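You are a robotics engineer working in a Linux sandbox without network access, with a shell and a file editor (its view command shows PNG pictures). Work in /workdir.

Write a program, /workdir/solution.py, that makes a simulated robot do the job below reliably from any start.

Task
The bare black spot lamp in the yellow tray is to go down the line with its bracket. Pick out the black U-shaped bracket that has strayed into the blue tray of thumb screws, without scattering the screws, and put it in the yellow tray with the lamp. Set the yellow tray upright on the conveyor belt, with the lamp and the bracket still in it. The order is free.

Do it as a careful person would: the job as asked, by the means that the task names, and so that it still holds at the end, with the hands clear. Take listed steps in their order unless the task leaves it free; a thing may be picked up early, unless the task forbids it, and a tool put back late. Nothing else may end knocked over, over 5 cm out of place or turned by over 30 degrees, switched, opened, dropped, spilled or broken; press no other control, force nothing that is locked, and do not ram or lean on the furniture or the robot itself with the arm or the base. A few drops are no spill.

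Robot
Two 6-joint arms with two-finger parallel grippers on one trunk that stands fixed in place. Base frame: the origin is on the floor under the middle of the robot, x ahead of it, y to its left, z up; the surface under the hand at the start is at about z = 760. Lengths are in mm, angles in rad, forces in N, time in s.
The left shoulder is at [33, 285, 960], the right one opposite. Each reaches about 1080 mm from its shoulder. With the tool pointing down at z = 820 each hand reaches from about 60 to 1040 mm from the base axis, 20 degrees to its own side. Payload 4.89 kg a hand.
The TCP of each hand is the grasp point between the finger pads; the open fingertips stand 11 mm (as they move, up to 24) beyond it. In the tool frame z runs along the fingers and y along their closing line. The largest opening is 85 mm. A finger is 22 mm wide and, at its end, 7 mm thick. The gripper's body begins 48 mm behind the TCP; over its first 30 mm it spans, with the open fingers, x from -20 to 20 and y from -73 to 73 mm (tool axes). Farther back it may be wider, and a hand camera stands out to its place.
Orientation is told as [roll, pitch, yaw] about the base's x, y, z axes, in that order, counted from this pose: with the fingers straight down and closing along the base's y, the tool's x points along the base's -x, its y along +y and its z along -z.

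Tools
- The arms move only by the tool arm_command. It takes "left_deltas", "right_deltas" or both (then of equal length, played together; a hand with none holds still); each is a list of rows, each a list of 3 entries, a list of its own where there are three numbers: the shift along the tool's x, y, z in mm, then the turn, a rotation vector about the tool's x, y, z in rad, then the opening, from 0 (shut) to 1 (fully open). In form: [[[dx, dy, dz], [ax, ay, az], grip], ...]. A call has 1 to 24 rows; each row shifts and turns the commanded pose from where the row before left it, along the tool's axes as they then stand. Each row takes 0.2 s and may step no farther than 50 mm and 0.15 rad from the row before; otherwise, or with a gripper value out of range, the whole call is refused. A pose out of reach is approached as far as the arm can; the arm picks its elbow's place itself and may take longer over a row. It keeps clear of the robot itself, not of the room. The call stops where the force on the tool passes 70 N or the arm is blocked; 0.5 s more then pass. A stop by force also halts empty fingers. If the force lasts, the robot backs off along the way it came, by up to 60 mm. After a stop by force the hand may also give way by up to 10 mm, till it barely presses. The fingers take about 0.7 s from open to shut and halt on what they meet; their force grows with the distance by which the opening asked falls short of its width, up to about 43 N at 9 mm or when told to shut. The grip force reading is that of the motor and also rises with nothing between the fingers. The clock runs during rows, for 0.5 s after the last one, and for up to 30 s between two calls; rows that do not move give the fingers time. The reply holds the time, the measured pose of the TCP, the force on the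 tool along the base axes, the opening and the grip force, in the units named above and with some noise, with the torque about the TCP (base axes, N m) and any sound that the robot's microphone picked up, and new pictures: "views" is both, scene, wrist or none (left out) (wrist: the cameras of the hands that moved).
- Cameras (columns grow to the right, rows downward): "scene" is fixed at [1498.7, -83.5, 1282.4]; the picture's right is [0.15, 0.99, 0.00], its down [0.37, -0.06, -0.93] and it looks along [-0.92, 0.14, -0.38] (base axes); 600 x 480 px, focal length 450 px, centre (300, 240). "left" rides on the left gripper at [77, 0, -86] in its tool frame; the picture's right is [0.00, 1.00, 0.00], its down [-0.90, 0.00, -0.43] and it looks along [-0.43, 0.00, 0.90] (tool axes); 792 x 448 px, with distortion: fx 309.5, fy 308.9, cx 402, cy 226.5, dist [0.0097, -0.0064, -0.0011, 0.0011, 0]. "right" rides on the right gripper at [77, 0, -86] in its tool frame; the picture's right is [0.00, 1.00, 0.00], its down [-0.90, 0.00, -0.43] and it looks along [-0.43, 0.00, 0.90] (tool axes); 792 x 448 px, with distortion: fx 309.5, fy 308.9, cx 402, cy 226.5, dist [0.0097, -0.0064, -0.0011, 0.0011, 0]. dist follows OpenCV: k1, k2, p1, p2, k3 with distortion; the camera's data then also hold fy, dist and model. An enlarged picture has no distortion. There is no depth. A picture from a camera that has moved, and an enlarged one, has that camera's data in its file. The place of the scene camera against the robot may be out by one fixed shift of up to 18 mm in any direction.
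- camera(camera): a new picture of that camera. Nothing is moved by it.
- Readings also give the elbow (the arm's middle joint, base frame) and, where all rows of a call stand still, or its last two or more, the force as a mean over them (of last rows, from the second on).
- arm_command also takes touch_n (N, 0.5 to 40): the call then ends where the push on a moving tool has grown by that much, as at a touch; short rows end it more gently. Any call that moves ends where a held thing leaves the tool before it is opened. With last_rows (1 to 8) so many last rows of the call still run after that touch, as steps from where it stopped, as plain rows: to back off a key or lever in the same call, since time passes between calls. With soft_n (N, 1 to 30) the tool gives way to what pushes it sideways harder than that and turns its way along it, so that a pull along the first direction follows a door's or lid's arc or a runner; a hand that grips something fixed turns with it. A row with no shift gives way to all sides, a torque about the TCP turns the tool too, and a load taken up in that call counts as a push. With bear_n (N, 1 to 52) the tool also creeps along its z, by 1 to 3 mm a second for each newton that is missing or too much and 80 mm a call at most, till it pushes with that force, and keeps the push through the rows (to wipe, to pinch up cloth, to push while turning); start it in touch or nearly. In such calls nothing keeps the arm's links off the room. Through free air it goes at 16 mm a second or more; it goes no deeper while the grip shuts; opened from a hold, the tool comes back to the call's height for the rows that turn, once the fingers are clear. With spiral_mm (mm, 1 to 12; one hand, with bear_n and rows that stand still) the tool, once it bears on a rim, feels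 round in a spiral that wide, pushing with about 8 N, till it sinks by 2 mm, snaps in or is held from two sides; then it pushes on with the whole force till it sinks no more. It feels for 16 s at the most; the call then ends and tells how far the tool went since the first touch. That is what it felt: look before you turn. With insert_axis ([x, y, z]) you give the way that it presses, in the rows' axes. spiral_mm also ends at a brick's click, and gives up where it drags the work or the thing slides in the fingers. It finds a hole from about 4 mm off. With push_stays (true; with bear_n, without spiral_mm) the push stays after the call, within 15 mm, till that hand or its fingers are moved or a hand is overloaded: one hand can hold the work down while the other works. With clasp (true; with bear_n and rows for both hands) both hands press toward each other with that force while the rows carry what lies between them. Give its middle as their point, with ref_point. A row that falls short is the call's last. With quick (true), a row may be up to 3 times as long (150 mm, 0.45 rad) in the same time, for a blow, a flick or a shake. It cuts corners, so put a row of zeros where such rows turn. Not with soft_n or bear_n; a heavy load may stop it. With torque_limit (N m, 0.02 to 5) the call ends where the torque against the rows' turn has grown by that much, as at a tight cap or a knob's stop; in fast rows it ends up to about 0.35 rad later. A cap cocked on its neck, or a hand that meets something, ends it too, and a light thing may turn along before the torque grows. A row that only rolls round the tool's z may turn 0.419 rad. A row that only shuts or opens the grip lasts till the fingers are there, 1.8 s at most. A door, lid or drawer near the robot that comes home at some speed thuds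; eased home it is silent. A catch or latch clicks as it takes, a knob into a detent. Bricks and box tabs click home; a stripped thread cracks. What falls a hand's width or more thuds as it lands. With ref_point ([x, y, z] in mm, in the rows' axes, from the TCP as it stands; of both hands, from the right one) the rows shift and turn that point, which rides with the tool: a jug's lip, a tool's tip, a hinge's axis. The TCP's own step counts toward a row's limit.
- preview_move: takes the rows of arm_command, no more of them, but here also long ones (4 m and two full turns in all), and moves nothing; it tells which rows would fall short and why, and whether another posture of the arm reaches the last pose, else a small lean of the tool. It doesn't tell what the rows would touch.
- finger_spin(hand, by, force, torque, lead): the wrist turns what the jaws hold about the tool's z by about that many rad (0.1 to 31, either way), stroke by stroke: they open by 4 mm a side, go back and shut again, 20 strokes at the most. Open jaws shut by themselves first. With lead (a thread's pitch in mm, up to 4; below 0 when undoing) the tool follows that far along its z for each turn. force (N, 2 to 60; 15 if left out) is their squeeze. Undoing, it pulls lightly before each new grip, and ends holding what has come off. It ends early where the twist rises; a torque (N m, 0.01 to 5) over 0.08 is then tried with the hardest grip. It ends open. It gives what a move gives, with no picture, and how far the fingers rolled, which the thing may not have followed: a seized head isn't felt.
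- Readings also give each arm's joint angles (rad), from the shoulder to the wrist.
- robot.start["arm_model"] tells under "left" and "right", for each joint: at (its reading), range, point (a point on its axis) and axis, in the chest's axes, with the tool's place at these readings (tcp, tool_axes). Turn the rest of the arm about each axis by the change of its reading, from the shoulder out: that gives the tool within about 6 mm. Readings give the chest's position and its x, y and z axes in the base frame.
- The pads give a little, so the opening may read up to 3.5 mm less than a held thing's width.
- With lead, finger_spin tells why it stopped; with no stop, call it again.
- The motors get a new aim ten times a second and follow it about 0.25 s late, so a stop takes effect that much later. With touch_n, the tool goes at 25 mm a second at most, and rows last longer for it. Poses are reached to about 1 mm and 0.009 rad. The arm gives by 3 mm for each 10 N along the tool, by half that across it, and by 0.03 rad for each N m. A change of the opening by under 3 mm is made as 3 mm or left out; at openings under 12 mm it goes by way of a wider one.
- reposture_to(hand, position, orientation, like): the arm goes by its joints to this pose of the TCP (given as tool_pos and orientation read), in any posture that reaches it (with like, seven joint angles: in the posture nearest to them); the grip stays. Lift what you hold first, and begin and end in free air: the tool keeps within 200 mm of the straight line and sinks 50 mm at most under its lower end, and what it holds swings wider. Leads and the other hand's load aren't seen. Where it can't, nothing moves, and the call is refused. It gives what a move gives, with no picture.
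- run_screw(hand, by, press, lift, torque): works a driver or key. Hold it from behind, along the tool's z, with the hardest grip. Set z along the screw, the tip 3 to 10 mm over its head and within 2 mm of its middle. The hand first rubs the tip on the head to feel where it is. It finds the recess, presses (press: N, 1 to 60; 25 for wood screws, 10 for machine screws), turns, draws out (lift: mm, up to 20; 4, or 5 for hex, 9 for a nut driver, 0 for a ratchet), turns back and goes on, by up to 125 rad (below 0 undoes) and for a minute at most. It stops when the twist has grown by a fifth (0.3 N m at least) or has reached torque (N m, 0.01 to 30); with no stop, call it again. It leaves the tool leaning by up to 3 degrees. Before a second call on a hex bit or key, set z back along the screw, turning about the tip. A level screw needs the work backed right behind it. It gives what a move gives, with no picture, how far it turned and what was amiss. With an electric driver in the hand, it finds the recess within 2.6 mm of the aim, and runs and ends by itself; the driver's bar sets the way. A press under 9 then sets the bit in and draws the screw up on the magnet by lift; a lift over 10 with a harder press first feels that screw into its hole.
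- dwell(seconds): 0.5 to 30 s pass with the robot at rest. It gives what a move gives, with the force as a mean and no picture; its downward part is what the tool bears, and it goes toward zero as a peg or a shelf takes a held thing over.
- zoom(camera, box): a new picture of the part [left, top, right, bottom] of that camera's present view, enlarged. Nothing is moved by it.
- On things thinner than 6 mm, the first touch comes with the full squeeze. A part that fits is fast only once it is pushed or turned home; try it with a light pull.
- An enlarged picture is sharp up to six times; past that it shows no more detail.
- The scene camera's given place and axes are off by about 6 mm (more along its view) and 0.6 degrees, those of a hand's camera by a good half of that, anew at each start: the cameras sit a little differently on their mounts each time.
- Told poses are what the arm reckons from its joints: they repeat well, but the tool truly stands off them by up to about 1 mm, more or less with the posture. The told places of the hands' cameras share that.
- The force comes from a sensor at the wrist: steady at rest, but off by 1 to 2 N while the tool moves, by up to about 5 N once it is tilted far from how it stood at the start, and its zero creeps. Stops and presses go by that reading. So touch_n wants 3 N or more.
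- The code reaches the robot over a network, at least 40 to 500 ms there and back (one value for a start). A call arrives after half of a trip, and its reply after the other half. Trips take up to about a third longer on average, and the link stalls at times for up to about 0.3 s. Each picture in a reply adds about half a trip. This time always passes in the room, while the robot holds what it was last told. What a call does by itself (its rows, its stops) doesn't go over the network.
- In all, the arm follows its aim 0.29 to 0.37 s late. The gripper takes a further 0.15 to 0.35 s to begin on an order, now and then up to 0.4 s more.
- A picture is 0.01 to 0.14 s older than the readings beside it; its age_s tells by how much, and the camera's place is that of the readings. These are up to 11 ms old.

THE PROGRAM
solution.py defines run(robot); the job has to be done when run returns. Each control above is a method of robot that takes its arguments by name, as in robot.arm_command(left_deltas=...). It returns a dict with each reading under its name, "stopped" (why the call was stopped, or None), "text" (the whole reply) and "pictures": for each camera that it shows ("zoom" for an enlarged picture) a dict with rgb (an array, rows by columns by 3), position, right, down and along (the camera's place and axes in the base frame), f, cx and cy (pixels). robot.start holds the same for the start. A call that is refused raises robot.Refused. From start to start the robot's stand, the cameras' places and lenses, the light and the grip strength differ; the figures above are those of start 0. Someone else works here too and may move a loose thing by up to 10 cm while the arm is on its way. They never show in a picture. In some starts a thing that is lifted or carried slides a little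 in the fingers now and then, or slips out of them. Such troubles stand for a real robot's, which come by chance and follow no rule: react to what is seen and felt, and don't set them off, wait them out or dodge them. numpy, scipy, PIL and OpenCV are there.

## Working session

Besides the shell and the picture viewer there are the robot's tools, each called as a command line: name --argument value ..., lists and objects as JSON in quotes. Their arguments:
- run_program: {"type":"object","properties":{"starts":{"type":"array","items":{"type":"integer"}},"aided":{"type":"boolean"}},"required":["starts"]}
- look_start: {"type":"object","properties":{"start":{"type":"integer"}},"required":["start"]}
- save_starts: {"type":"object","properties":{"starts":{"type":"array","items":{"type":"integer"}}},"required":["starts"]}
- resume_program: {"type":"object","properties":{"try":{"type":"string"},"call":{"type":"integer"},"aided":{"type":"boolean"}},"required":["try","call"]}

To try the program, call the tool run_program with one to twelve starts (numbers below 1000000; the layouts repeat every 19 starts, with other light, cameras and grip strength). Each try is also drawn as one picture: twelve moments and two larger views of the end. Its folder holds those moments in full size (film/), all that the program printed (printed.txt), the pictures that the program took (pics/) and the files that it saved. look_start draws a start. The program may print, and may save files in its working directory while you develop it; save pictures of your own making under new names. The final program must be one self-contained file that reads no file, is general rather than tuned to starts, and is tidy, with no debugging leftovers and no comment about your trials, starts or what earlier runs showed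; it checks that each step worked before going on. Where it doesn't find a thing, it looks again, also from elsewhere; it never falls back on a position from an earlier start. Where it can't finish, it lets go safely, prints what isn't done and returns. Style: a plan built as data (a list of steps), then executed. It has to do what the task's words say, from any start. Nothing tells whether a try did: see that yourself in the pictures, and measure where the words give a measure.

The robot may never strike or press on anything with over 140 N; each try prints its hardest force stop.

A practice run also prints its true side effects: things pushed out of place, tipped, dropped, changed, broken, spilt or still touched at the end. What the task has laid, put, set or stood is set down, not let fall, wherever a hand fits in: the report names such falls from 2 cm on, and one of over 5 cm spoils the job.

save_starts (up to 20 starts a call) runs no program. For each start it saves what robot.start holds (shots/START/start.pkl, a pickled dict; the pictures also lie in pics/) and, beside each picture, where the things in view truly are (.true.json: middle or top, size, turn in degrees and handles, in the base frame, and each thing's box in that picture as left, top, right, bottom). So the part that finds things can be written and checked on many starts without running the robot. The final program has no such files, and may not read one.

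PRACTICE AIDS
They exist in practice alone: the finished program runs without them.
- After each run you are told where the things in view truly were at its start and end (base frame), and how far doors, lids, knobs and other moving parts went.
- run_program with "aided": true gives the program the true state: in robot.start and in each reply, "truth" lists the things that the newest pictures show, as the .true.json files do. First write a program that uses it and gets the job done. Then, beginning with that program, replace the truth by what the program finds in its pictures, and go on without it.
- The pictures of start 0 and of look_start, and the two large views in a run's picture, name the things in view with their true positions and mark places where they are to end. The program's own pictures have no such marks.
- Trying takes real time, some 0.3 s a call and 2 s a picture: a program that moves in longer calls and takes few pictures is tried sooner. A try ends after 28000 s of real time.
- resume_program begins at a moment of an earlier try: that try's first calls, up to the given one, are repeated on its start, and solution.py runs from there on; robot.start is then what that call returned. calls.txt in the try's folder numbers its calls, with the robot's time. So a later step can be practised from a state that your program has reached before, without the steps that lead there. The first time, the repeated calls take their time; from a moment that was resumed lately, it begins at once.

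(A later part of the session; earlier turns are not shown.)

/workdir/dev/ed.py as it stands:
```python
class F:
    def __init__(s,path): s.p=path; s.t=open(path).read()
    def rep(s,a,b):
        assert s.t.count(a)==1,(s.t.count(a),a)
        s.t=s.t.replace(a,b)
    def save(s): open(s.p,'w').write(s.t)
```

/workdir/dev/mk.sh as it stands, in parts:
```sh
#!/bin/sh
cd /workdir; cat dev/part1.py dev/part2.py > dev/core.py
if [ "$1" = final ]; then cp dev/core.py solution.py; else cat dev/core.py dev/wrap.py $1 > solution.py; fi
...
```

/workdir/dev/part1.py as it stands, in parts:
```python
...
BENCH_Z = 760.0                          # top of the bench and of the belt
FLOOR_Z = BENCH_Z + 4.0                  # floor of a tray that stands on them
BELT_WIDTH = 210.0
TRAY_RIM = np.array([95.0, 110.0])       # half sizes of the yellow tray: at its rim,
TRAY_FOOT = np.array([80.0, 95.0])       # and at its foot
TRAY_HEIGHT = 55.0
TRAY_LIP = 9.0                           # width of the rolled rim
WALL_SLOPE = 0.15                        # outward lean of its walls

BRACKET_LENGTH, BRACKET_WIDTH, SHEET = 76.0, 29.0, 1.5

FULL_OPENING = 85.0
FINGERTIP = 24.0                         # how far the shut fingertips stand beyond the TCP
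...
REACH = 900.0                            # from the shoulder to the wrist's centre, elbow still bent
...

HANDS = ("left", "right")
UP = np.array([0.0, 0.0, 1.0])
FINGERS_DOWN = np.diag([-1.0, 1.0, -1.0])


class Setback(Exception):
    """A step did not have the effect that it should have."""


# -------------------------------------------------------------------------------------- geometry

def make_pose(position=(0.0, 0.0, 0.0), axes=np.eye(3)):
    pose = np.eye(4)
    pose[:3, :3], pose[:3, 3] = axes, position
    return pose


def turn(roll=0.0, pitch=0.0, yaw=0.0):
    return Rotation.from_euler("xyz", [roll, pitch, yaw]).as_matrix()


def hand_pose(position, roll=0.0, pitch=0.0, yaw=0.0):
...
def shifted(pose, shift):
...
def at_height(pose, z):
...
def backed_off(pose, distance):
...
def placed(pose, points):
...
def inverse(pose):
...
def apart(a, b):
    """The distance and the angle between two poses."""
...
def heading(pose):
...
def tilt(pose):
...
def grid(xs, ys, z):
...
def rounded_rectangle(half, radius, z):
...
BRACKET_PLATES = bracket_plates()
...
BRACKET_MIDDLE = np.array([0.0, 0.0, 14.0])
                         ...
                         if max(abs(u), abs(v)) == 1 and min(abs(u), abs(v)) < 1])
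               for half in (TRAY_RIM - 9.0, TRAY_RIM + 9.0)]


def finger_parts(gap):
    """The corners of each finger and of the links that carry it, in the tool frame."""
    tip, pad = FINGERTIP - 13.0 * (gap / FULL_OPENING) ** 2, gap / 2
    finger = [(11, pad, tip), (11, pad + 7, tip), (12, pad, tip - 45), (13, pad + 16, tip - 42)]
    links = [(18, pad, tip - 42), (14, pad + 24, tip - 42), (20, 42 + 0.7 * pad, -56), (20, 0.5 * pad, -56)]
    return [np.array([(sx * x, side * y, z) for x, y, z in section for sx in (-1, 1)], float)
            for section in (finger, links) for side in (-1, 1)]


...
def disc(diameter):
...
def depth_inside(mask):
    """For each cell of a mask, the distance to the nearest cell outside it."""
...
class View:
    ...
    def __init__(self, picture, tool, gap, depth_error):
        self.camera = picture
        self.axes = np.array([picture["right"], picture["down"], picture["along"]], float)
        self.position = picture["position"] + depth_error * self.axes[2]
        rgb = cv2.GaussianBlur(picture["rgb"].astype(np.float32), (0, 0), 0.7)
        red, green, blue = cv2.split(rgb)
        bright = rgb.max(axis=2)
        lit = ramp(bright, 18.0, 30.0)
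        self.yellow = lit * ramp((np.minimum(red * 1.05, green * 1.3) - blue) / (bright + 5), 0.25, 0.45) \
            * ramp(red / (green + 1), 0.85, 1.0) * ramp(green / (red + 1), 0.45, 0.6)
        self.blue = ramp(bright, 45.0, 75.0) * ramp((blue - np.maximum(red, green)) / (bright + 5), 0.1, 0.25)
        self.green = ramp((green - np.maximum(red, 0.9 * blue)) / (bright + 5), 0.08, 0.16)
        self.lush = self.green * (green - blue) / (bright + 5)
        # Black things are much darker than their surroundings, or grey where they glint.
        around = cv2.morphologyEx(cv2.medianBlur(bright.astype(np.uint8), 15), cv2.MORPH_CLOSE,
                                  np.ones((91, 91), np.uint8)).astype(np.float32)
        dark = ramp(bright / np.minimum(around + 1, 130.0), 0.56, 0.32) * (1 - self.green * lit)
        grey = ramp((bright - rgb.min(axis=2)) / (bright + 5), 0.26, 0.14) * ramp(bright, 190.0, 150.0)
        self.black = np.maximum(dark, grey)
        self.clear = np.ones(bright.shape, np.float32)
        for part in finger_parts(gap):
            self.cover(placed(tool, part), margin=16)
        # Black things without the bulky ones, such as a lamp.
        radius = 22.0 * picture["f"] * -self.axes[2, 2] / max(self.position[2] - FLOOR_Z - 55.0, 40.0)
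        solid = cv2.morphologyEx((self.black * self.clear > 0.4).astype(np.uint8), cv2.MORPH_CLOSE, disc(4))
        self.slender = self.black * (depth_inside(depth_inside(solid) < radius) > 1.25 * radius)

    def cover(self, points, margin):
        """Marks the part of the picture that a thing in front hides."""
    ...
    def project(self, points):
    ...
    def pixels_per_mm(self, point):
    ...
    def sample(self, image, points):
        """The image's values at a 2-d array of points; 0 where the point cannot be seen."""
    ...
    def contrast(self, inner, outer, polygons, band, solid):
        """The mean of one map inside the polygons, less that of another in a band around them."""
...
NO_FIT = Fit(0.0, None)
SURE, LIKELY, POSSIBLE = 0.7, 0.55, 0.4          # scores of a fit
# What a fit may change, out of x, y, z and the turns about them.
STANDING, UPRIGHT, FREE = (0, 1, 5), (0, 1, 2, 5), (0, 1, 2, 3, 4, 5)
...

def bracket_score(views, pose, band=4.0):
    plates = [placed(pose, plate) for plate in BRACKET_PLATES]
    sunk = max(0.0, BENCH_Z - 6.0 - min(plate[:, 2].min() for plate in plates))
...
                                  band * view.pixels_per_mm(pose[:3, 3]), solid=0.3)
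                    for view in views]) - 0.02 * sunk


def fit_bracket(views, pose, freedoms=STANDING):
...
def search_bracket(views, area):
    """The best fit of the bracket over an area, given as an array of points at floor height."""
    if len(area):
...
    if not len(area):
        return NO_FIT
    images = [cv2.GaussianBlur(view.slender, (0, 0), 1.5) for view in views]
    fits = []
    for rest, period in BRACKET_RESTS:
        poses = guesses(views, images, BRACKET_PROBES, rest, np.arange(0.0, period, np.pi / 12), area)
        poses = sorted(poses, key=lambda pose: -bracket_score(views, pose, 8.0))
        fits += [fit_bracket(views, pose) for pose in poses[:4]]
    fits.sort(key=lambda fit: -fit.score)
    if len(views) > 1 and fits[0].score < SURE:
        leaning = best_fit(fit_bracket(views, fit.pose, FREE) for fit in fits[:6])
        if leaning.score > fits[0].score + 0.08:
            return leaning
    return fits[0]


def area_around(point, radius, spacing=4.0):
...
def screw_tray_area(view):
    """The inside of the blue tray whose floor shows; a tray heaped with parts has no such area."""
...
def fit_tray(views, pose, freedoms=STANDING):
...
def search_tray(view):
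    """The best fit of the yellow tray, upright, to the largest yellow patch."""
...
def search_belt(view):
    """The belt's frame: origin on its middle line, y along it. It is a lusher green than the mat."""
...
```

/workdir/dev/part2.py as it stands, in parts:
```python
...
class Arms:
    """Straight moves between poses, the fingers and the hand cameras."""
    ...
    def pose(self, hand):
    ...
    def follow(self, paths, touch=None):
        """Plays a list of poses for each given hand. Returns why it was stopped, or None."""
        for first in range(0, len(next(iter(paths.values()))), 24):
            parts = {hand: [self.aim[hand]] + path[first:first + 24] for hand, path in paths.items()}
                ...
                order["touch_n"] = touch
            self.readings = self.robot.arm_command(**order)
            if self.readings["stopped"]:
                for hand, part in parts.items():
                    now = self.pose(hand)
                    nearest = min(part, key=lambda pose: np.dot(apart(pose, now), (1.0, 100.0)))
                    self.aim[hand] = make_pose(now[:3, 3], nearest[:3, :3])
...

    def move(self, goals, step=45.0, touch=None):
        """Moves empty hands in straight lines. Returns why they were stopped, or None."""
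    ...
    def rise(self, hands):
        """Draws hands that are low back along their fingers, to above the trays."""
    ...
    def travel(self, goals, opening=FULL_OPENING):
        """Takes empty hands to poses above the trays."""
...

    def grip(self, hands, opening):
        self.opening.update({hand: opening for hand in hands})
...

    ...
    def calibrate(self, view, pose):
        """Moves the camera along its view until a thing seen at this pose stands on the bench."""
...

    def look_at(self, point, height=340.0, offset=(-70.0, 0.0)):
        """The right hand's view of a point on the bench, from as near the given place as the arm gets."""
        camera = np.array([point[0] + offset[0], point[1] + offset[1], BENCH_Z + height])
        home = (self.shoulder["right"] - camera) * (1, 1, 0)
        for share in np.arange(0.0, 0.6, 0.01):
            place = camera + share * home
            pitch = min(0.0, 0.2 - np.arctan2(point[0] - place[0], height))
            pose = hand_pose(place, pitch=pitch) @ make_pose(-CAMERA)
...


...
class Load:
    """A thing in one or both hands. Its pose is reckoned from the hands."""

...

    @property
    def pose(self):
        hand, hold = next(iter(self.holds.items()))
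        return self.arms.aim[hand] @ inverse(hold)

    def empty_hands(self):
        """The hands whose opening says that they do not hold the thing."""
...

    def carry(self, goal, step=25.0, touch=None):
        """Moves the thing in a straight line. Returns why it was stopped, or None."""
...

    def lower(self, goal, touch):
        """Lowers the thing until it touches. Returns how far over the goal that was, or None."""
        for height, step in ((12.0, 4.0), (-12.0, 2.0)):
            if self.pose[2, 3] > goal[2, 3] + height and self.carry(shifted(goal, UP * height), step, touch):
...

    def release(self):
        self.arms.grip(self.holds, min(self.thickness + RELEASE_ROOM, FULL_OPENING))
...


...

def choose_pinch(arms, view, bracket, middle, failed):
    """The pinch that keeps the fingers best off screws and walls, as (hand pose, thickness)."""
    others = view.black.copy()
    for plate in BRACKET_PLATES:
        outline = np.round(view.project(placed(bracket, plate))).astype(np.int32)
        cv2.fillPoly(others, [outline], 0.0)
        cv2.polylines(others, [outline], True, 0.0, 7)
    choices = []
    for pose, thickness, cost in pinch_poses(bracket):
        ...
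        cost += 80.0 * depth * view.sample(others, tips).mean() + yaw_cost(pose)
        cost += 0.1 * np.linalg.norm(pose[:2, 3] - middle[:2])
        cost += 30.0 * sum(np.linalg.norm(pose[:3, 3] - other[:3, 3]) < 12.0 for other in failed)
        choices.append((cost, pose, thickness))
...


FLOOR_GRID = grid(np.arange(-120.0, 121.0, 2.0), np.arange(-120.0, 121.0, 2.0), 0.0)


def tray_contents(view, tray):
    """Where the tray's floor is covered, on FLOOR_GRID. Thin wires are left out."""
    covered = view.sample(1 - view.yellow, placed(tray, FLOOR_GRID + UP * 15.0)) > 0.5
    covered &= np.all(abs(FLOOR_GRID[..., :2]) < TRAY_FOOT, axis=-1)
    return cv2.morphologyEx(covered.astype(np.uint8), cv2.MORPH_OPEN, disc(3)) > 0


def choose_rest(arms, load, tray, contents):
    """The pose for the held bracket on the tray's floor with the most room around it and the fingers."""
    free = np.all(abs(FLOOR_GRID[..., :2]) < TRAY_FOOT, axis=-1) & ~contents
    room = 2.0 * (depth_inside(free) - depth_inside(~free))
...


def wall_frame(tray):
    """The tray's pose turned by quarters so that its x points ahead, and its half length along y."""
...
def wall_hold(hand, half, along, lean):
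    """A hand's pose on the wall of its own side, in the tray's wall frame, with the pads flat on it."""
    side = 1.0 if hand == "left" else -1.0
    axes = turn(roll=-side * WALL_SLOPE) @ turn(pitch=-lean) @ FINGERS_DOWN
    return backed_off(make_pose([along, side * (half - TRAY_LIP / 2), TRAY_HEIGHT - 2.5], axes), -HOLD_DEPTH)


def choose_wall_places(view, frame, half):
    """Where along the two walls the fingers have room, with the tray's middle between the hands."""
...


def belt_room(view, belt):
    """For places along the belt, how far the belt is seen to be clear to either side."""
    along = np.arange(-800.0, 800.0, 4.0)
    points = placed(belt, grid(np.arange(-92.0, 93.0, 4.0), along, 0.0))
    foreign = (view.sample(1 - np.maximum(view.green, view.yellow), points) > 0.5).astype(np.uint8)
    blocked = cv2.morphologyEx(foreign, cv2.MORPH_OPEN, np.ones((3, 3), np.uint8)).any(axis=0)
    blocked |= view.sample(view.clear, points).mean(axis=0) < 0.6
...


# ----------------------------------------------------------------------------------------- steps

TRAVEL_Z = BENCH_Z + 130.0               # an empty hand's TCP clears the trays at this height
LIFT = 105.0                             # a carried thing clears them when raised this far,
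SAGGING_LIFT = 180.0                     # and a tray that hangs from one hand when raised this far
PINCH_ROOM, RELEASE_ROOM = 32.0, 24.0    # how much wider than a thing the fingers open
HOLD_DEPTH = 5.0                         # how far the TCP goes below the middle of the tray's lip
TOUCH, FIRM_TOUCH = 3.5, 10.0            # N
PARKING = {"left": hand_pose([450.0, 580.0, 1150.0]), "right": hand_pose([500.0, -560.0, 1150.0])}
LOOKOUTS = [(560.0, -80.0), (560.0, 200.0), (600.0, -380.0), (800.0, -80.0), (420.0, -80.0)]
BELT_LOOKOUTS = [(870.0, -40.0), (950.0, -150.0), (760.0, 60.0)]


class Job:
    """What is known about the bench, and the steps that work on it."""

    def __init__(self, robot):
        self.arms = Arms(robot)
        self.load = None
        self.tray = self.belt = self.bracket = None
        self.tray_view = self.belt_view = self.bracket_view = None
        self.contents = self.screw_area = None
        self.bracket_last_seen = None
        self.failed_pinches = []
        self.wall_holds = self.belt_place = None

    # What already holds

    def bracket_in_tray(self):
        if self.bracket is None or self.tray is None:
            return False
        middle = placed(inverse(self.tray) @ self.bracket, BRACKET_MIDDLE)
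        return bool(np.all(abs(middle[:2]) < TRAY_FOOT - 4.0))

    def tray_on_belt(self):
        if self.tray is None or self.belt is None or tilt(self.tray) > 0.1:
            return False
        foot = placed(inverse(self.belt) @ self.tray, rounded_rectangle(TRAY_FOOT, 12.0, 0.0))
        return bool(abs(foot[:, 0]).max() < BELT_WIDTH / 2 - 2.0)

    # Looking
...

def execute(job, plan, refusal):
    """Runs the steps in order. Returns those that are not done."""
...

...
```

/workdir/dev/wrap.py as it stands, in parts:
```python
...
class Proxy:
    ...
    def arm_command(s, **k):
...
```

```bash
cd /workdir && cp dev/part1.py dev/part1_v1.py && cp dev/part2.py dev/part2_v1.py && python3 - <<'EOF'
import sys; sys.path.insert(0,'dev')
from ed import F
f=F('dev/part1.py')
f.rep('''        # Black things without the bulky ones, such as a lamp.
        radius = 22.0 * picture["f"] * -self.axes[2, 2] / max(self.position[2] - FLOOR_Z - 55.0, 40.0)
        solid = cv2.morphologyEx((self.black * self.clear > 0.4).astype(np.uint8), cv2.MORPH_CLOSE, disc(4))
        self.slender = self.black * (depth_inside(depth_inside(solid) < radius) > 1.25 * radius)
''','''        # Black things less the lamps, which are the bulky ones away from the blue trays.
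        radius = LAMP_CORE * picture["f"] * -self.axes[2, 2] / max(self.position[2] - FLOOR_Z - TRAY_HEIGHT, 40.0)
        solid = cv2.morphologyEx((self.black * self.clear > 0.4).astype(np.uint8), cv2.MORPH_CLOSE, disc(4))
        core = (depth_inside(solid) > radius) & (cv2.blur(self.blue, (181, 181)) < 0.08)
        self.slender = self.black * (depth_inside(~core) > 1.25 * radius)
''')
f.rep('''BRACKET_LENGTH, BRACKET_WIDTH, SHEET = 76.0, 29.0, 1.5
''','''BRACKET_LENGTH, BRACKET_WIDTH, SHEET = 76.0, 29.0, 1.5
LAMP_CORE = 22.0                         # radius of a disc that fits in a lamp but not in the bracket
''')
f.rep('''UP = np.array([0.0, 0.0, 1.0])
FINGERS_DOWN = np.diag([-1.0, 1.0, -1.0])
''','''UP = np.array([0.0, 0.0, 1.0])
FINGERS_DOWN = np.diag([-1.0, 1.0, -1.0])

# -------------------------------------------------------------------------------------- settings

TRAVEL_Z = BENCH_Z + 130.0               # an empty hand's TCP clears the trays at this height
LIFT = 105.0                             # a carried thing clears them when raised this far,
SAGGING_LIFT = 180.0                     # and a tray that hangs from one hand when raised this far
PINCH_ROOM, RELEASE_ROOM = 32.0, 24.0    # how much wider than a thing the fingers open
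HOLD_DEPTH = 5.0                         # how far the TCP goes below the middle of the tray's lip
TOUCH, FIRM_TOUCH = 3.5, 10.0            # N
PARKING = {"left": (450.0, 580.0, 1150.0), "right": (500.0, -560.0, 1150.0)}
# Points that wide views are aimed at, and where the camera stands from a point for close ones.
BENCH_LOOKOUTS = [(560.0, -80.0), (560.0, 200.0), (600.0, -380.0), (800.0, -80.0), (420.0, -80.0)]
BELT_LOOKOUTS = [(870.0, -40.0), (950.0, -150.0), (760.0, 60.0)]
STEEP_VIEWS = [(-55.0, -90.0, 280.0), (-55.0, 10.0, 280.0)]
SLANT_VIEWS = [(-55.0, 200.0, 300.0), (-230.0, 0.0, 300.0), (-55.0, -200.0, 300.0)]
WIDE_VIEW, TRAY_VIEW = (-90.0, 0.0, 460.0), (-70.0, 0.0, 340.0)
PASSES = 8                               # how often the plan may start over
''')
f.rep('''    return np.mean([view.contrast(view.slender, view.black, [view.project(plate) for plate in plates],
                                  band * view.pixels_per_mm(pose[:3, 3]), solid=0.3)
                    for view in views]) - 0.02 * sunk
''','''    scores = [view.contrast(view.slender, view.black, [view.project(plate) for plate in plates],
                            band * view.pixels_per_mm(pose[:3, 3]), solid=0.3) for view in views]
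    rays = np.array([view.position - pose[:3, 3] for view in views]) @ pose[:3, :3]
    facing = 1.02 - rays[:, 1] ** 2 / (rays ** 2).sum(axis=1)
    return np.average(scores, weights=facing) - 0.02 * sunk
''')
f.rep('''def bracket_score(views, pose, band=4.0):
''','''def bracket_score(views, pose, band=4.0):
    """How well the bracket's outline fits. A view that sees its plates edge-on counts for little."""
''')
f.rep('''        area = area[views[-1].sample(cv2.dilate(views[-1].slender, disc(15)), area[:, None])[:, 0] > 0.5]
''','''        near_black = [view.sample(cv2.dilate(view.slender, disc(15)), area[:, None])[:, 0] > 0.5 for view in views]
        area = area[np.mean(near_black, axis=0) > 0.3]
''')
f.rep('''def finger_parts(gap):''','''FLOOR_GRID = grid(np.arange(-120.0, 121.0, 2.0), np.arange(-120.0, 121.0, 2.0), 0.0)
ON_FLOOR = np.all(abs(FLOOR_GRID[..., :2]) < TRAY_FOOT, axis=-1)


def meets_tray_wall(tray, points):
    """Whether a body with these corners would stand in the yellow tray's wall."""
    local = placed(inverse(tray), points)
    low = local[local[:, 2] < TRAY_HEIGHT + 3.0]
    beyond = (abs(low[:, :2]) - TRAY_FOOT - WALL_SLOPE * low[:, 2:]).max(axis=1)
    return bool(np.any(beyond > -4.0) and np.any(beyond < TRAY_LIP))


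def finger_parts(gap):''')
f.t=f.t.replace("for half in (TRAY_RIM - 9.0, TRAY_RIM + 9.0)]\n\n\nFLOOR_GRID","for half in (TRAY_RIM - 9.0, TRAY_RIM + 9.0)]\nFLOOR_GRID")
f.save()

f=F('dev/part2.py')
f.rep('''    def look_at(self, point, height=340.0, offset=(-70.0, 0.0)):
        """The right hand's view of a point on the bench, from as near the given place as the arm gets."""
        camera = np.array([point[0] + offset[0], point[1] + offset[1], BENCH_Z + height])
''','''    def look_at(self, point, offset):
        """A view of a point on the bench, from as near the given offset from it as the arm gets."""
        camera = np.array([point[0], point[1], BENCH_Z]) + offset
''')
f.rep("np.arctan2(point[0] - place[0], height))","np.arctan2(point[0] - place[0], offset[2]))")
f.rep('''    def grip(self, hands, opening):''','''    def park(self, hand):
        self.travel({hand: hand_pose(PARKING[hand])})

    def grip(self, hands, opening):''')
f.rep("for height, step in ((12.0, 4.0), (-12.0, 2.0)):","for height, step in ((12.0, 4.0), (-30.0, 2.0)):")
f.rep('''    def carry(self, goal, step=25.0, touch=None):''','''    def drop_empty_hands(self):
        """Takes a hand that has lost the thing out of the way, if the other one still holds it."""
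        empty = self.empty_hands()
        if len(empty) != 1 or len(self.holds) != 2:
            return False
        del self.holds[empty[0]]
        self.arms.move({empty[0]: backed_off(self.arms.aim[empty[0]], 60.0)}, step=20.0)
        self.arms.park(empty[0])
        return True

    def carry(self, goal, step=25.0, touch=None):''')
f.t=f.t.replace('drop_empty_hands','withdraw_empty_hand')
f.rep('''    def empty_hands(self):''','''    @property
    def lift(self):
        return SAGGING_LIFT if self.name == "tray" and len(self.holds) == 1 else LIFT

    def empty_hands(self):''')
f.rep("def choose_pinch(arms, view, bracket, middle, failed):","def choose_pinch(arms, view, bracket, tray, middle, failed):")
f.rep('''        cost += 0.1 * np.linalg.norm(pose[:2, 3] - middle[:2])
''','''        cost += 60.0 * meets_tray_wall(tray, placed(pose, np.vstack(finger_parts(thickness + PINCH_ROOM))))
        cost += 0.1 * np.linalg.norm(pose[:2, 3] - middle[:2])
''')
f.rep('''FLOOR_GRID = grid(np.arange(-120.0, 121.0, 2.0), np.arange(-120.0, 121.0, 2.0), 0.0)


''','')
f.rep('''    covered = view.sample(1 - view.yellow, placed(tray, FLOOR_GRID + UP * 15.0)) > 0.5
    covered &= np.all(abs(FLOOR_GRID[..., :2]) < TRAY_FOOT, axis=-1)
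''','''    covered = ON_FLOOR & (view.sample(1 - view.yellow, placed(tray, FLOOR_GRID + UP * 15.0)) > 0.5)
''')
f.rep("free = np.all(abs(FLOOR_GRID[..., :2]) < TRAY_FOOT, axis=-1) & ~contents","free = ON_FLOOR & ~contents")
a=f.t.index("def choose_wall_places"); b=f.t.index("def belt_room")
f.t=f.t[:a]+'''def wall_choices(view, frame, half, blocked):
    """Where along the walls to hold the tray, best first: with both hands, or with either alone."""
    def cost(hand, along):
        xs, side = along + np.linspace(-16, 16, 9), SIDE[hand]
        inside = placed(frame, grid(xs, side * (half - np.linspace(14, 34, 6)), 40.0))
        outside = placed(frame, grid(xs, side * (half + np.linspace(6, 24, 6)), TRAY_HEIGHT))
        clutter = (view.sample(view.black * (1 - view.yellow), inside).mean()
                   + view.sample(1 - np.maximum(view.green, view.yellow), outside).mean())
        return 200 * max(0.0, clutter - 0.1) + 0.2 * abs(along) + 120 * blocked.count(hand)
    offsets = np.arange(-50.0, 51.0, 10.0)
    costs = {(hand, along): cost(hand, along) for hand in HANDS for along in offsets}
    # The line between the holds should pass through the tray's middle.
    total, left, right = min((costs["left", a] + costs["right", b] + 0.4 * abs(a + b + 10), a, b)
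                             for a, b in product(offsets, offsets))
    choices = [(total, {"left": left, "right": right})]
    for hand in HANDS:
        total, along = min((costs[hand, along] + abs(along) + 100, along) for along in offsets)
        choices.append((total, {hand: along}))
    return [places for _, places in sorted(choices, key=lambda choice: choice[0])]


'''+f.t[b:]
f.rep('''    side = 1.0 if hand == "left" else -1.0
''','''    side = SIDE[hand]
''')
a=f.t.index("# ----------------------------------------------------------------------------------------- steps")
f.t=f.t[:a]+'''# ----------------------------------------------------------------------------------------- steps

class Job:
    """What is known about the bench, and the steps that work on it."""

    def __init__(self, robot):
        self.arms = Arms(robot)
        self.load = None
        self.tray = self.belt = self.bracket = None
        self.tray_view = self.belt_view = self.bracket_view = None
        self.contents = self.screw_area = None
        self.bracket_last_seen = None
        self.bracket_plain_from_above = False
        self.wall_holds = self.belt_place = None
        self.failed_pinches, self.blocked_hands = [], []
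        # A thing that fell is taken up and set down properly, even if it fell into its place.
        self.retakes = {"bracket": 0, "tray": 0}

    # What already holds

    def bracket_in_tray(self):
        if self.bracket is None:
            return False
        middle = placed(inverse(self.tray) @ self.bracket, BRACKET_MIDDLE)
        return bool(np.all(abs(middle[:2]) < TRAY_FOOT - 4.0) and middle[2] < TRAY_HEIGHT)

    def tray_on_belt(self):
        foot = placed(inverse(self.belt) @ self.tray, rounded_rectangle(TRAY_FOOT, 12.0, 0.0))
        return bool(tilt(self.tray) < 0.1 and abs(foot[:, 0]).max() < BELT_WIDTH / 2 - 2.0)

    def bracket_is_done(self):
        return self.bracket_in_tray() and self.retakes["bracket"] <= 0

    def tray_is_done(self):
        return self.tray_on_belt() and self.retakes["tray"] <= 0

    def hands_are_empty(self):
        return self.load is None

    # Looking

    def clear_left_arm(self):
        self.arms.park("left")

    def find_belt(self):
        for point in BELT_LOOKOUTS:
            view = self.arms.look_at(point, TRAY_VIEW)
            fit = search_belt(view)
            if fit.score >= SURE:
                self.belt, self.belt_view = fit.pose, view
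                return
        raise Setback("the conveyor belt was not found")

    def find_tray(self):
        for rough in self.tray_leads():
            for _ in range(3):
                view = self.arms.look_at(rough[:3, 3], TRAY_VIEW)
                fit = search_tray(view)
                if fit.score < FAINT:
                    break
                centred, rough = apart(fit.pose, rough)[0] < 40.0, fit.pose
                if not centred:
                    continue
                if fit.score < 0.85:
                    others = [self.arms.look_at(rough[:3, 3], offset) for offset in SLANT_VIEWS[1:]]
                    fit = fit_tray([view] + others, rough, FREE)
                if fit.score < LIKELY:
                    break
                self.tray, self.tray_view = fit.pose, view
                if tilt(fit.pose) < 0.05 and abs(fit.pose[2, 3] - BENCH_Z) < 20.0:
                    self.tray = self.arms.calibrate(view, make_pose(fit.pose[:3, 3], turn(yaw=heading(fit.pose))))
                self.contents = tray_contents(view, self.tray)
                return
        raise Setback("the yellow tray was not found")

    def tray_leads(self):
        """Poses worth a close look: where it was last, then whatever the wide views suggest."""
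        if self.tray is not None:
            yield self.tray
        for point in BENCH_LOOKOUTS:
            fit = search_tray(self.arms.look_at(point, WIDE_VIEW))
            if fit.score >= FAINT:
                yield fit.pose

    def find_bracket(self):
        for point in self.bracket_leads():
            if self.examine(point, area_around(point, 150.0)):
                return
        raise Setback("the bracket was not found")

    def bracket_leads(self):
        """Places worth a close look: where it was last, then whatever the wide views suggest."""
        if self.bracket_last_seen is not None:
            yield self.bracket_last_seen
        for point in BENCH_LOOKOUTS:
            view = self.arms.look_at(point, WIDE_VIEW)
            area = screw_tray_area(view)
            if self.screw_area is None and len(area):
                self.screw_area = area
            if self.bracket_last_seen is not None:
                area = np.vstack([area, area_around(self.bracket_last_seen, 200.0),
                                  area_around(self.tray[:3, 3], 110.0)])
            fit = search_bracket([view], area)
            if fit.score >= FAINT:
                yield fit.pose[:3, 3]

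    def examine(self, point, area):
        """Looks for the bracket from above and, if it is not plain to see, from the sides as well."""
        views = [self.arms.look_at(point, offset) for offset in STEEP_VIEWS]
        fit = search_bracket(views, area)
        self.bracket_view, self.bracket_plain_from_above = views[-1], fit.score >= SURE
        if fit.score < SURE:
            fit = search_bracket(views + [self.arms.look_at(point, offset) for offset in SLANT_VIEWS], area)
        self.bracket = fit.pose if fit.score >= POSSIBLE else None
        if self.bracket is not None:
            self.bracket_last_seen = self.bracket[:3, 3]
        return self.bracket is not None

    def check_contents(self):
        self.find_tray()
        floor = placed(self.tray, FLOOR_GRID[::2, ::2][ON_FLOOR[::2, ::2]] + UP * (FLOOR_Z - BENCH_Z))
        fit = search_bracket([self.tray_view], floor)
        self.bracket = fit.pose
        if fit.score < LIKELY:
            self.examine(self.tray[:3, 3], floor)
        if not self.bracket_in_tray():
            raise Setback("the bracket is not in the yellow tray")
        self.bracket_last_seen = self.bracket[:3, 3]
        if 2.0 * depth_inside(self.contents).max() < LAMP_CORE:
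            raise Setback("the lamp is not in the yellow tray")

    def check_result(self):
        self.clear_left_arm()
        self.check_contents()
        if not self.tray_on_belt():
            raise Setback("the yellow tray does not stand on the belt")

    # The bracket

    def take_bracket(self):
        arms = self.arms
        self.retakes["bracket"] -= 1
        middle = self.bracket[:3, 3] if self.screw_area is None else self.screw_area.mean(axis=0)
        pinch, thickness = choose_pinch(arms, self.bracket_view, self.bracket, self.tray, middle,
                                        self.failed_pinches)
        hold = inverse(self.bracket) @ pinch
        above = backed_off(pinch, max(75.0, (TRAVEL_Z - pinch[2, 3]) / -pinch[2, 2]))
        arms.travel({"right": above}, thickness + PINCH_ROOM)
        self.confirm_bracket()
        pinch = self.bracket @ hold
        arms.move({"right": backed_off(pinch, 75.0)}, step=20.0)
        stopped = arms.move({"right": pinch}, step=4.0, touch=TOUCH)
        if stopped and apart(arms.pose("right"), pinch)[0] > 8.0:
            self.failed_pinches.append(pinch)
            raise Setback("the fingers met something above the bracket")
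        self.confirm_bracket()
        arms.grip(["right"], 0.0)
        self.load = Load(arms, "bracket", arms.aim["right"] @ inverse(hold), ["right"], thickness)
        if self.load.empty_hands():
            self.failed_pinches.append(pinch)
            raise Setback("the fingers did not close on the bracket")
        self.carry_bracket(shifted(self.load.pose, UP * LIFT), step=20.0)

    def confirm_bracket(self):
        """Looks once more, on the way in, at a bracket that shows from above."""
        if self.bracket_plain_from_above:
            fit = fit_bracket([self.arms.view()], self.bracket)
            distance, angle = apart(fit.pose, self.bracket)
            if fit.score < POSSIBLE or distance > 10.0 or angle > 0.25:
                raise Setback("the bracket is no longer where it was seen")
            self.bracket = fit.pose

    def carry_bracket(self, goal, step=40.0):
        stopped = self.load.carry(goal, step)
        self.bracket_last_seen = self.load.pose[:3, 3]
        if self.load.empty_hands():
            raise Setback("the bracket slipped out of the fingers")
        if stopped:
            raise Setback(f"the bracket could not be carried: {stopped}")

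    def put_bracket_in_tray(self):
        load = self.load
        if self.bracket_in_tray():
            self.contents = self.contents_past_bracket(self.view_past_bracket()) | lamp_of(self.contents)
        for _ in range(4):
            rest = choose_rest(self.arms, load, self.tray, self.contents)
            self.carry_bracket(shifted(rest, UP * LIFT))
            if not self.tray_is_in_place():
                continue
            self.carry_bracket(shifted(rest, UP * 62.0), step=20.0)
            height = load.lower(rest, TOUCH)
            if load.empty_hands():
                raise Setback("the bracket slipped out of the fingers")
            if height is not None and height < 32.0:
                self.let_go()
                return
            self.carry_bracket(shifted(rest, UP * LIFT), step=20.0)
        raise Setback("the bracket could not be lowered onto the yellow tray's floor")

    def tray_is_in_place(self):
        """Looks past the held bracket. If the tray has been moved, notes where it is now."""
        view = self.arms.view()
        for plate in BRACKET_PLATES:
            view.cover(placed(self.load.pose, plate), margin=22)
        fit = fit_tray([view], self.tray)
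        distance, angle = apart(fit.pose, self.tray)
        if fit.score >= LIKELY and distance < 7.0 and angle < 0.08:
            return True
        fit = search_tray(view)
        if fit.score < LIKELY:
            raise Setback("the yellow tray is no longer where it was seen")
        half_turn = np.pi if apart(fit.pose, self.tray)[1] > np.pi / 2 else 0.0
        self.tray = at_height(fit.pose, BENCH_Z) @ make_pose(axes=turn(yaw=half_turn))
        self.contents |= tray_contents(view, self.tray)
        return False

    # The tray

    def plan_transfer(self):
        """Chooses the holds on the walls and a clear stretch of belt that the hands reach."""
        self.retakes["tray"] -= 1
        frame, half = wall_frame(self.tray)
        along, room = belt_room(self.belt_view, self.belt, self.tray)
        spots = [(self.belt @ make_pose([0.0, y, 0.0]), spare)
                 for y, spare in zip(along, room - half - 35.0) if spare > 0]
        for places, lean in product(wall_choices(self.tray_view, frame, half, self.blocked_hands), (0.15, 0.3, 0.45)):
            holds = {hand: wall_hold(hand, half, place, lean) for hand, place in places.items()}
            lift = UP * (LIFT if len(holds) == 2 else SAGGING_LIFT)

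            def stretch(pose):
                return max(self.arms.stretch(hand, shifted(pose, lift) @ hold) for hand, hold in holds.items())
            rated = [(stretch(spot) - min(spare, 50.0), spot) for spot, spare in spots if stretch(spot) <= REACH]
            if rated and stretch(frame) <= REACH:
                to_frame = inverse(self.tray) @ frame
                self.wall_holds = {hand: to_frame @ hold for hand, hold in holds.items()}
                self.belt_place = min(rated, key=lambda spot: spot[0])[1] @ inverse(to_frame)
                return
        raise Setback("the hands do not reach both the tray and a clear stretch of the belt")

    def take_tray(self):
        arms, hands = self.arms, list(self.wall_holds)

        def holds(back):
            return {hand: backed_off(self.tray @ hold, back) for hand, hold in self.wall_holds.items()}
        if "right" in hands:
            arms.travel({"right": holds(95.0)["right"]}, TRAY_LIP + PINCH_ROOM)
        else:
            arms.park("right")
        if "left" in hands:
            arms.travel({"left": shifted(holds(95.0)["left"], UP * 30.0)}, TRAY_LIP + PINCH_ROOM)
        self.tray = self.confirm_tray(12.0)
        stopped = arms.move(holds(55.0), step=20.0) or arms.move(holds(0.0), step=4.0, touch=TOUCH)
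        if stopped and max(apart(arms.pose(hand), hold)[0] for hand, hold in holds(0.0).items()) > 8.0:
            self.confirm_tray(16.0)
            self.blocked_hands += [hand for hand in hands if f"{hand} hand" in stopped]
            raise Setback("the fingers met something at the tray's rim")
        self.confirm_tray(16.0)
        arms.grip(hands, 0.0)
        self.load = Load(arms, "tray", self.tray, hands, TRAY_LIP)
        if self.load.empty_hands():
            self.blocked_hands += self.load.empty_hands()
            raise Setback("the fingers did not close on the tray's walls")

    def confirm_tray(self, tolerance):
        """The tray's pose as the right hand sees it on its way in."""
        if "right" not in self.wall_holds:
            return self.tray
        fit = fit_tray([self.arms.view()], self.tray)
        distance, angle = apart(fit.pose, self.tray)
        if fit.score < POSSIBLE or distance > tolerance or angle > 0.12:
            raise Setback("the yellow tray is no longer where it was seen")
        return fit.pose

    def carry_tray(self):
        """Up, then across. If one of two hands loses its hold, the other goes on alone."""
        load = self.load
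        while True:
            stopped = load.carry(at_height(load.pose, max(load.source[2, 3], BENCH_Z) + load.lift))
            if not stopped and not load.empty_hands():
                stopped = load.carry(at_height(self.belt_place, load.pose[2, 3]))
            self.tray = at_height(load.pose, BENCH_Z)
            self.bracket_last_seen = self.tray[:3, 3]
            if not load.withdraw_empty_hand():
                break
        if load.empty_hands():
            raise Setback("the tray slipped out of the fingers")
        if stopped:
            raise Setback(f"the tray could not be carried: {stopped}")

    def set_tray_down(self):
        load = self.load
        height = load.lower(self.belt_place, TOUCH)
        if height is not None and height > 10.0:
            # A tray that hangs askew touches with one edge first.
            load.withdraw_empty_hand()
            height = load.lower(self.belt_place, FIRM_TOUCH)
        if load.empty_hands() == list(load.holds):
            raise Setback("the tray slipped out of the fingers")
        if height is None or height > 32.0:
            raise Setback("the tray did not come to rest on the belt")
        self.let_go()

    # Letting go

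    def let_go(self):
        load, self.load = self.load, None
        self.retakes[load.name] = 0
        load.release()

    def make_safe(self):
        """Puts back what is still held, opens the fingers and lifts the hands clear."""
        load, self.load = self.load, None
        if load is not None:
            moved = apart(load.pose, load.source)[0] > 5.0
            if moved and load.empty_hands() == list(load.holds):
                self.retakes[load.name] = 2
            elif moved:
                load.put_back()
                self.bracket_last_seen = load.source[:3, 3]
                if load.name == "tray":
                    self.tray = load.source
            load.release()
        self.arms.rise(HANDS)


# ------------------------------------------------------------------------------------------ plan

Step = namedtuple("Step", "name action skip_if", defaults=[None])

PLAN = [
    Step("move the left arm aside", Job.clear_left_arm),
    Step("find the yellow tray", Job.find_tray),
    Step("find the bracket", Job.find_bracket),
    Step("pick the bracket up", Job.take_bracket, Job.bracket_is_done),
    Step("put the bracket in the yellow tray", Job.put_bracket_in_tray, Job.hands_are_empty),
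    Step("find the conveyor belt", Job.find_belt),
    Step("see that the lamp and the bracket are in the tray", Job.check_contents),
    Step("choose the holds and the place on the belt", Job.plan_transfer, Job.tray_is_done),
    Step("take the tray by its walls", Job.take_tray, Job.tray_is_done),
    Step("carry the tray over the belt", Job.carry_tray, Job.hands_are_empty),
    Step("set the tray down on the belt", Job.set_tray_down, Job.hands_are_empty),
    Step("see that the tray stands on the belt with both in it", Job.check_result),
]


def execute(job, plan, refusal):
    """Runs the steps in order. Returns those that are not done."""
    for index, step in enumerate(plan):
        if step.skip_if and step.skip_if(job):
            continue
        try:
            step.action(job)
        except Setback as setback:
            print(f"Setback at '{step.name}': {setback}.")
            job.make_safe()
            return plan[index:]
    return []


def run(robot):
    job = Job(robot)
    for _ in range(PASSES):
        undone = execute(job, PLAN)
        if not undone:
            print("Done: the yellow tray stands on the belt with the lamp and the bracket in it.")
            return
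    print("Not done: " + "; ".join(step.name for step in undone) + ".")
'''
f.rep("def execute(job, plan, refusal):","def execute(job, plan):")
f.rep('''            self.readings = self.robot.arm_command(**order)
''','''            try:
                self.readings = self.robot.arm_command(**order)
            except self.robot.Refused as refusal:
                return f"refused: {refusal}"
''')
f.rep('''    def release(self):''','''    def put_back(self):
        self.withdraw_empty_hand()
        above = shifted(self.source, UP * self.lift)
        self.carry(at_height(self.pose, max(self.pose[2, 3], above[2, 3])))
        self.carry(above)
        self.lower(self.source, FIRM_TOUCH if self.name == "tray" else TOUCH)

    def release(self):''')
f.rep('''        if self.bracket_in_tray():
            self.contents = self.contents_past_bracket(self.view_past_bracket()) | lamp_of(self.contents)
''','''        if self.bracket_in_tray():
            self.contents &= ~bracket_shadow(self.tray_view, self.tray, self.bracket)
''')
f.rep('''def choose_rest(''','''def bracket_shadow(view, tray, bracket):
    """The part of FLOOR_GRID that the bracket hides in this view."""
    return view.sample(bracket_mask(view, bracket), placed(tray, FLOOR_GRID + UP * 15.0)) > 0.5


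def choose_rest(''')
f.rep('''    others = view.black.copy()
    for plate in BRACKET_PLATES:
        outline = np.round(view.project(placed(bracket, plate))).astype(np.int32)
        cv2.fillPoly(others, [outline], 0.0)
        cv2.polylines(others, [outline], True, 0.0, 7)
''','''    others = view.black * (1 - bracket_mask(view, bracket))
''')
f.rep('''def choose_pinch(''','''def bracket_mask(view, bracket):
    """The part of a picture that the bracket takes up, with a little to spare."""
    mask = np.zeros_like(view.black)
    for plate in BRACKET_PLATES:
        outline = np.round(view.project(placed(bracket, plate))).astype(np.int32)
        cv2.fillPoly(mask, [outline], 1.0)
        cv2.polylines(mask, [outline], True, 1.0, 7)
    return mask


def choose_pinch(''')
f.rep('''def belt_room(view, belt):
    """For places along the belt, how far the belt is seen to be clear to either side."""''','''def belt_room(view, belt, tray):
    """For places along the belt, how far it is seen to be clear to either side, but for the tray."""''')
f.rep('''    foreign = (view.sample(1 - np.maximum(view.green, view.yellow), points) > 0.5).astype(np.uint8)
    blocked = cv2.morphologyEx(foreign, cv2.MORPH_OPEN''','''    foreign = view.sample(1 - np.maximum(view.green, view.yellow), points) > 0.5
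    foreign &= np.any(abs(placed(inverse(tray), points)[..., :2]) > TRAY_RIM + 10.0, axis=-1)
    blocked = cv2.morphologyEx(foreign.astype(np.uint8), cv2.MORPH_OPEN''')
f.save()
f=F('dev/part1.py')
f.rep('''HANDS = ("left", "right")
''','''HANDS = ("left", "right")
SIDE = {"left": 1.0, "right": -1.0}
''')
f.rep("SURE, LIKELY, POSSIBLE = 0.7, 0.55, 0.4          # scores of a fit","SURE, LIKELY, POSSIBLE, FAINT = 0.62, 0.55, 0.42, 0.3          # scores of a fit")
f.save()
EOF
grep -n "SURE" dev/part1.py dev/part2.py
```

```text
dev/part1.py:308:SURE, LIKELY, POSSIBLE, FAINT = 0.62, 0.55, 0.42, 0.3          # scores of a fit
dev/part1.py:379:    if len(views) > 1 and fits[0].score < SURE:
dev/part2.py:367:            if fit.score >= SURE:
dev/part2.py:429:        self.bracket_view, self.bracket_plain_from_above = views[-1], fit.score >= SURE
dev/part2.py:430:        if fit.score < SURE:
```

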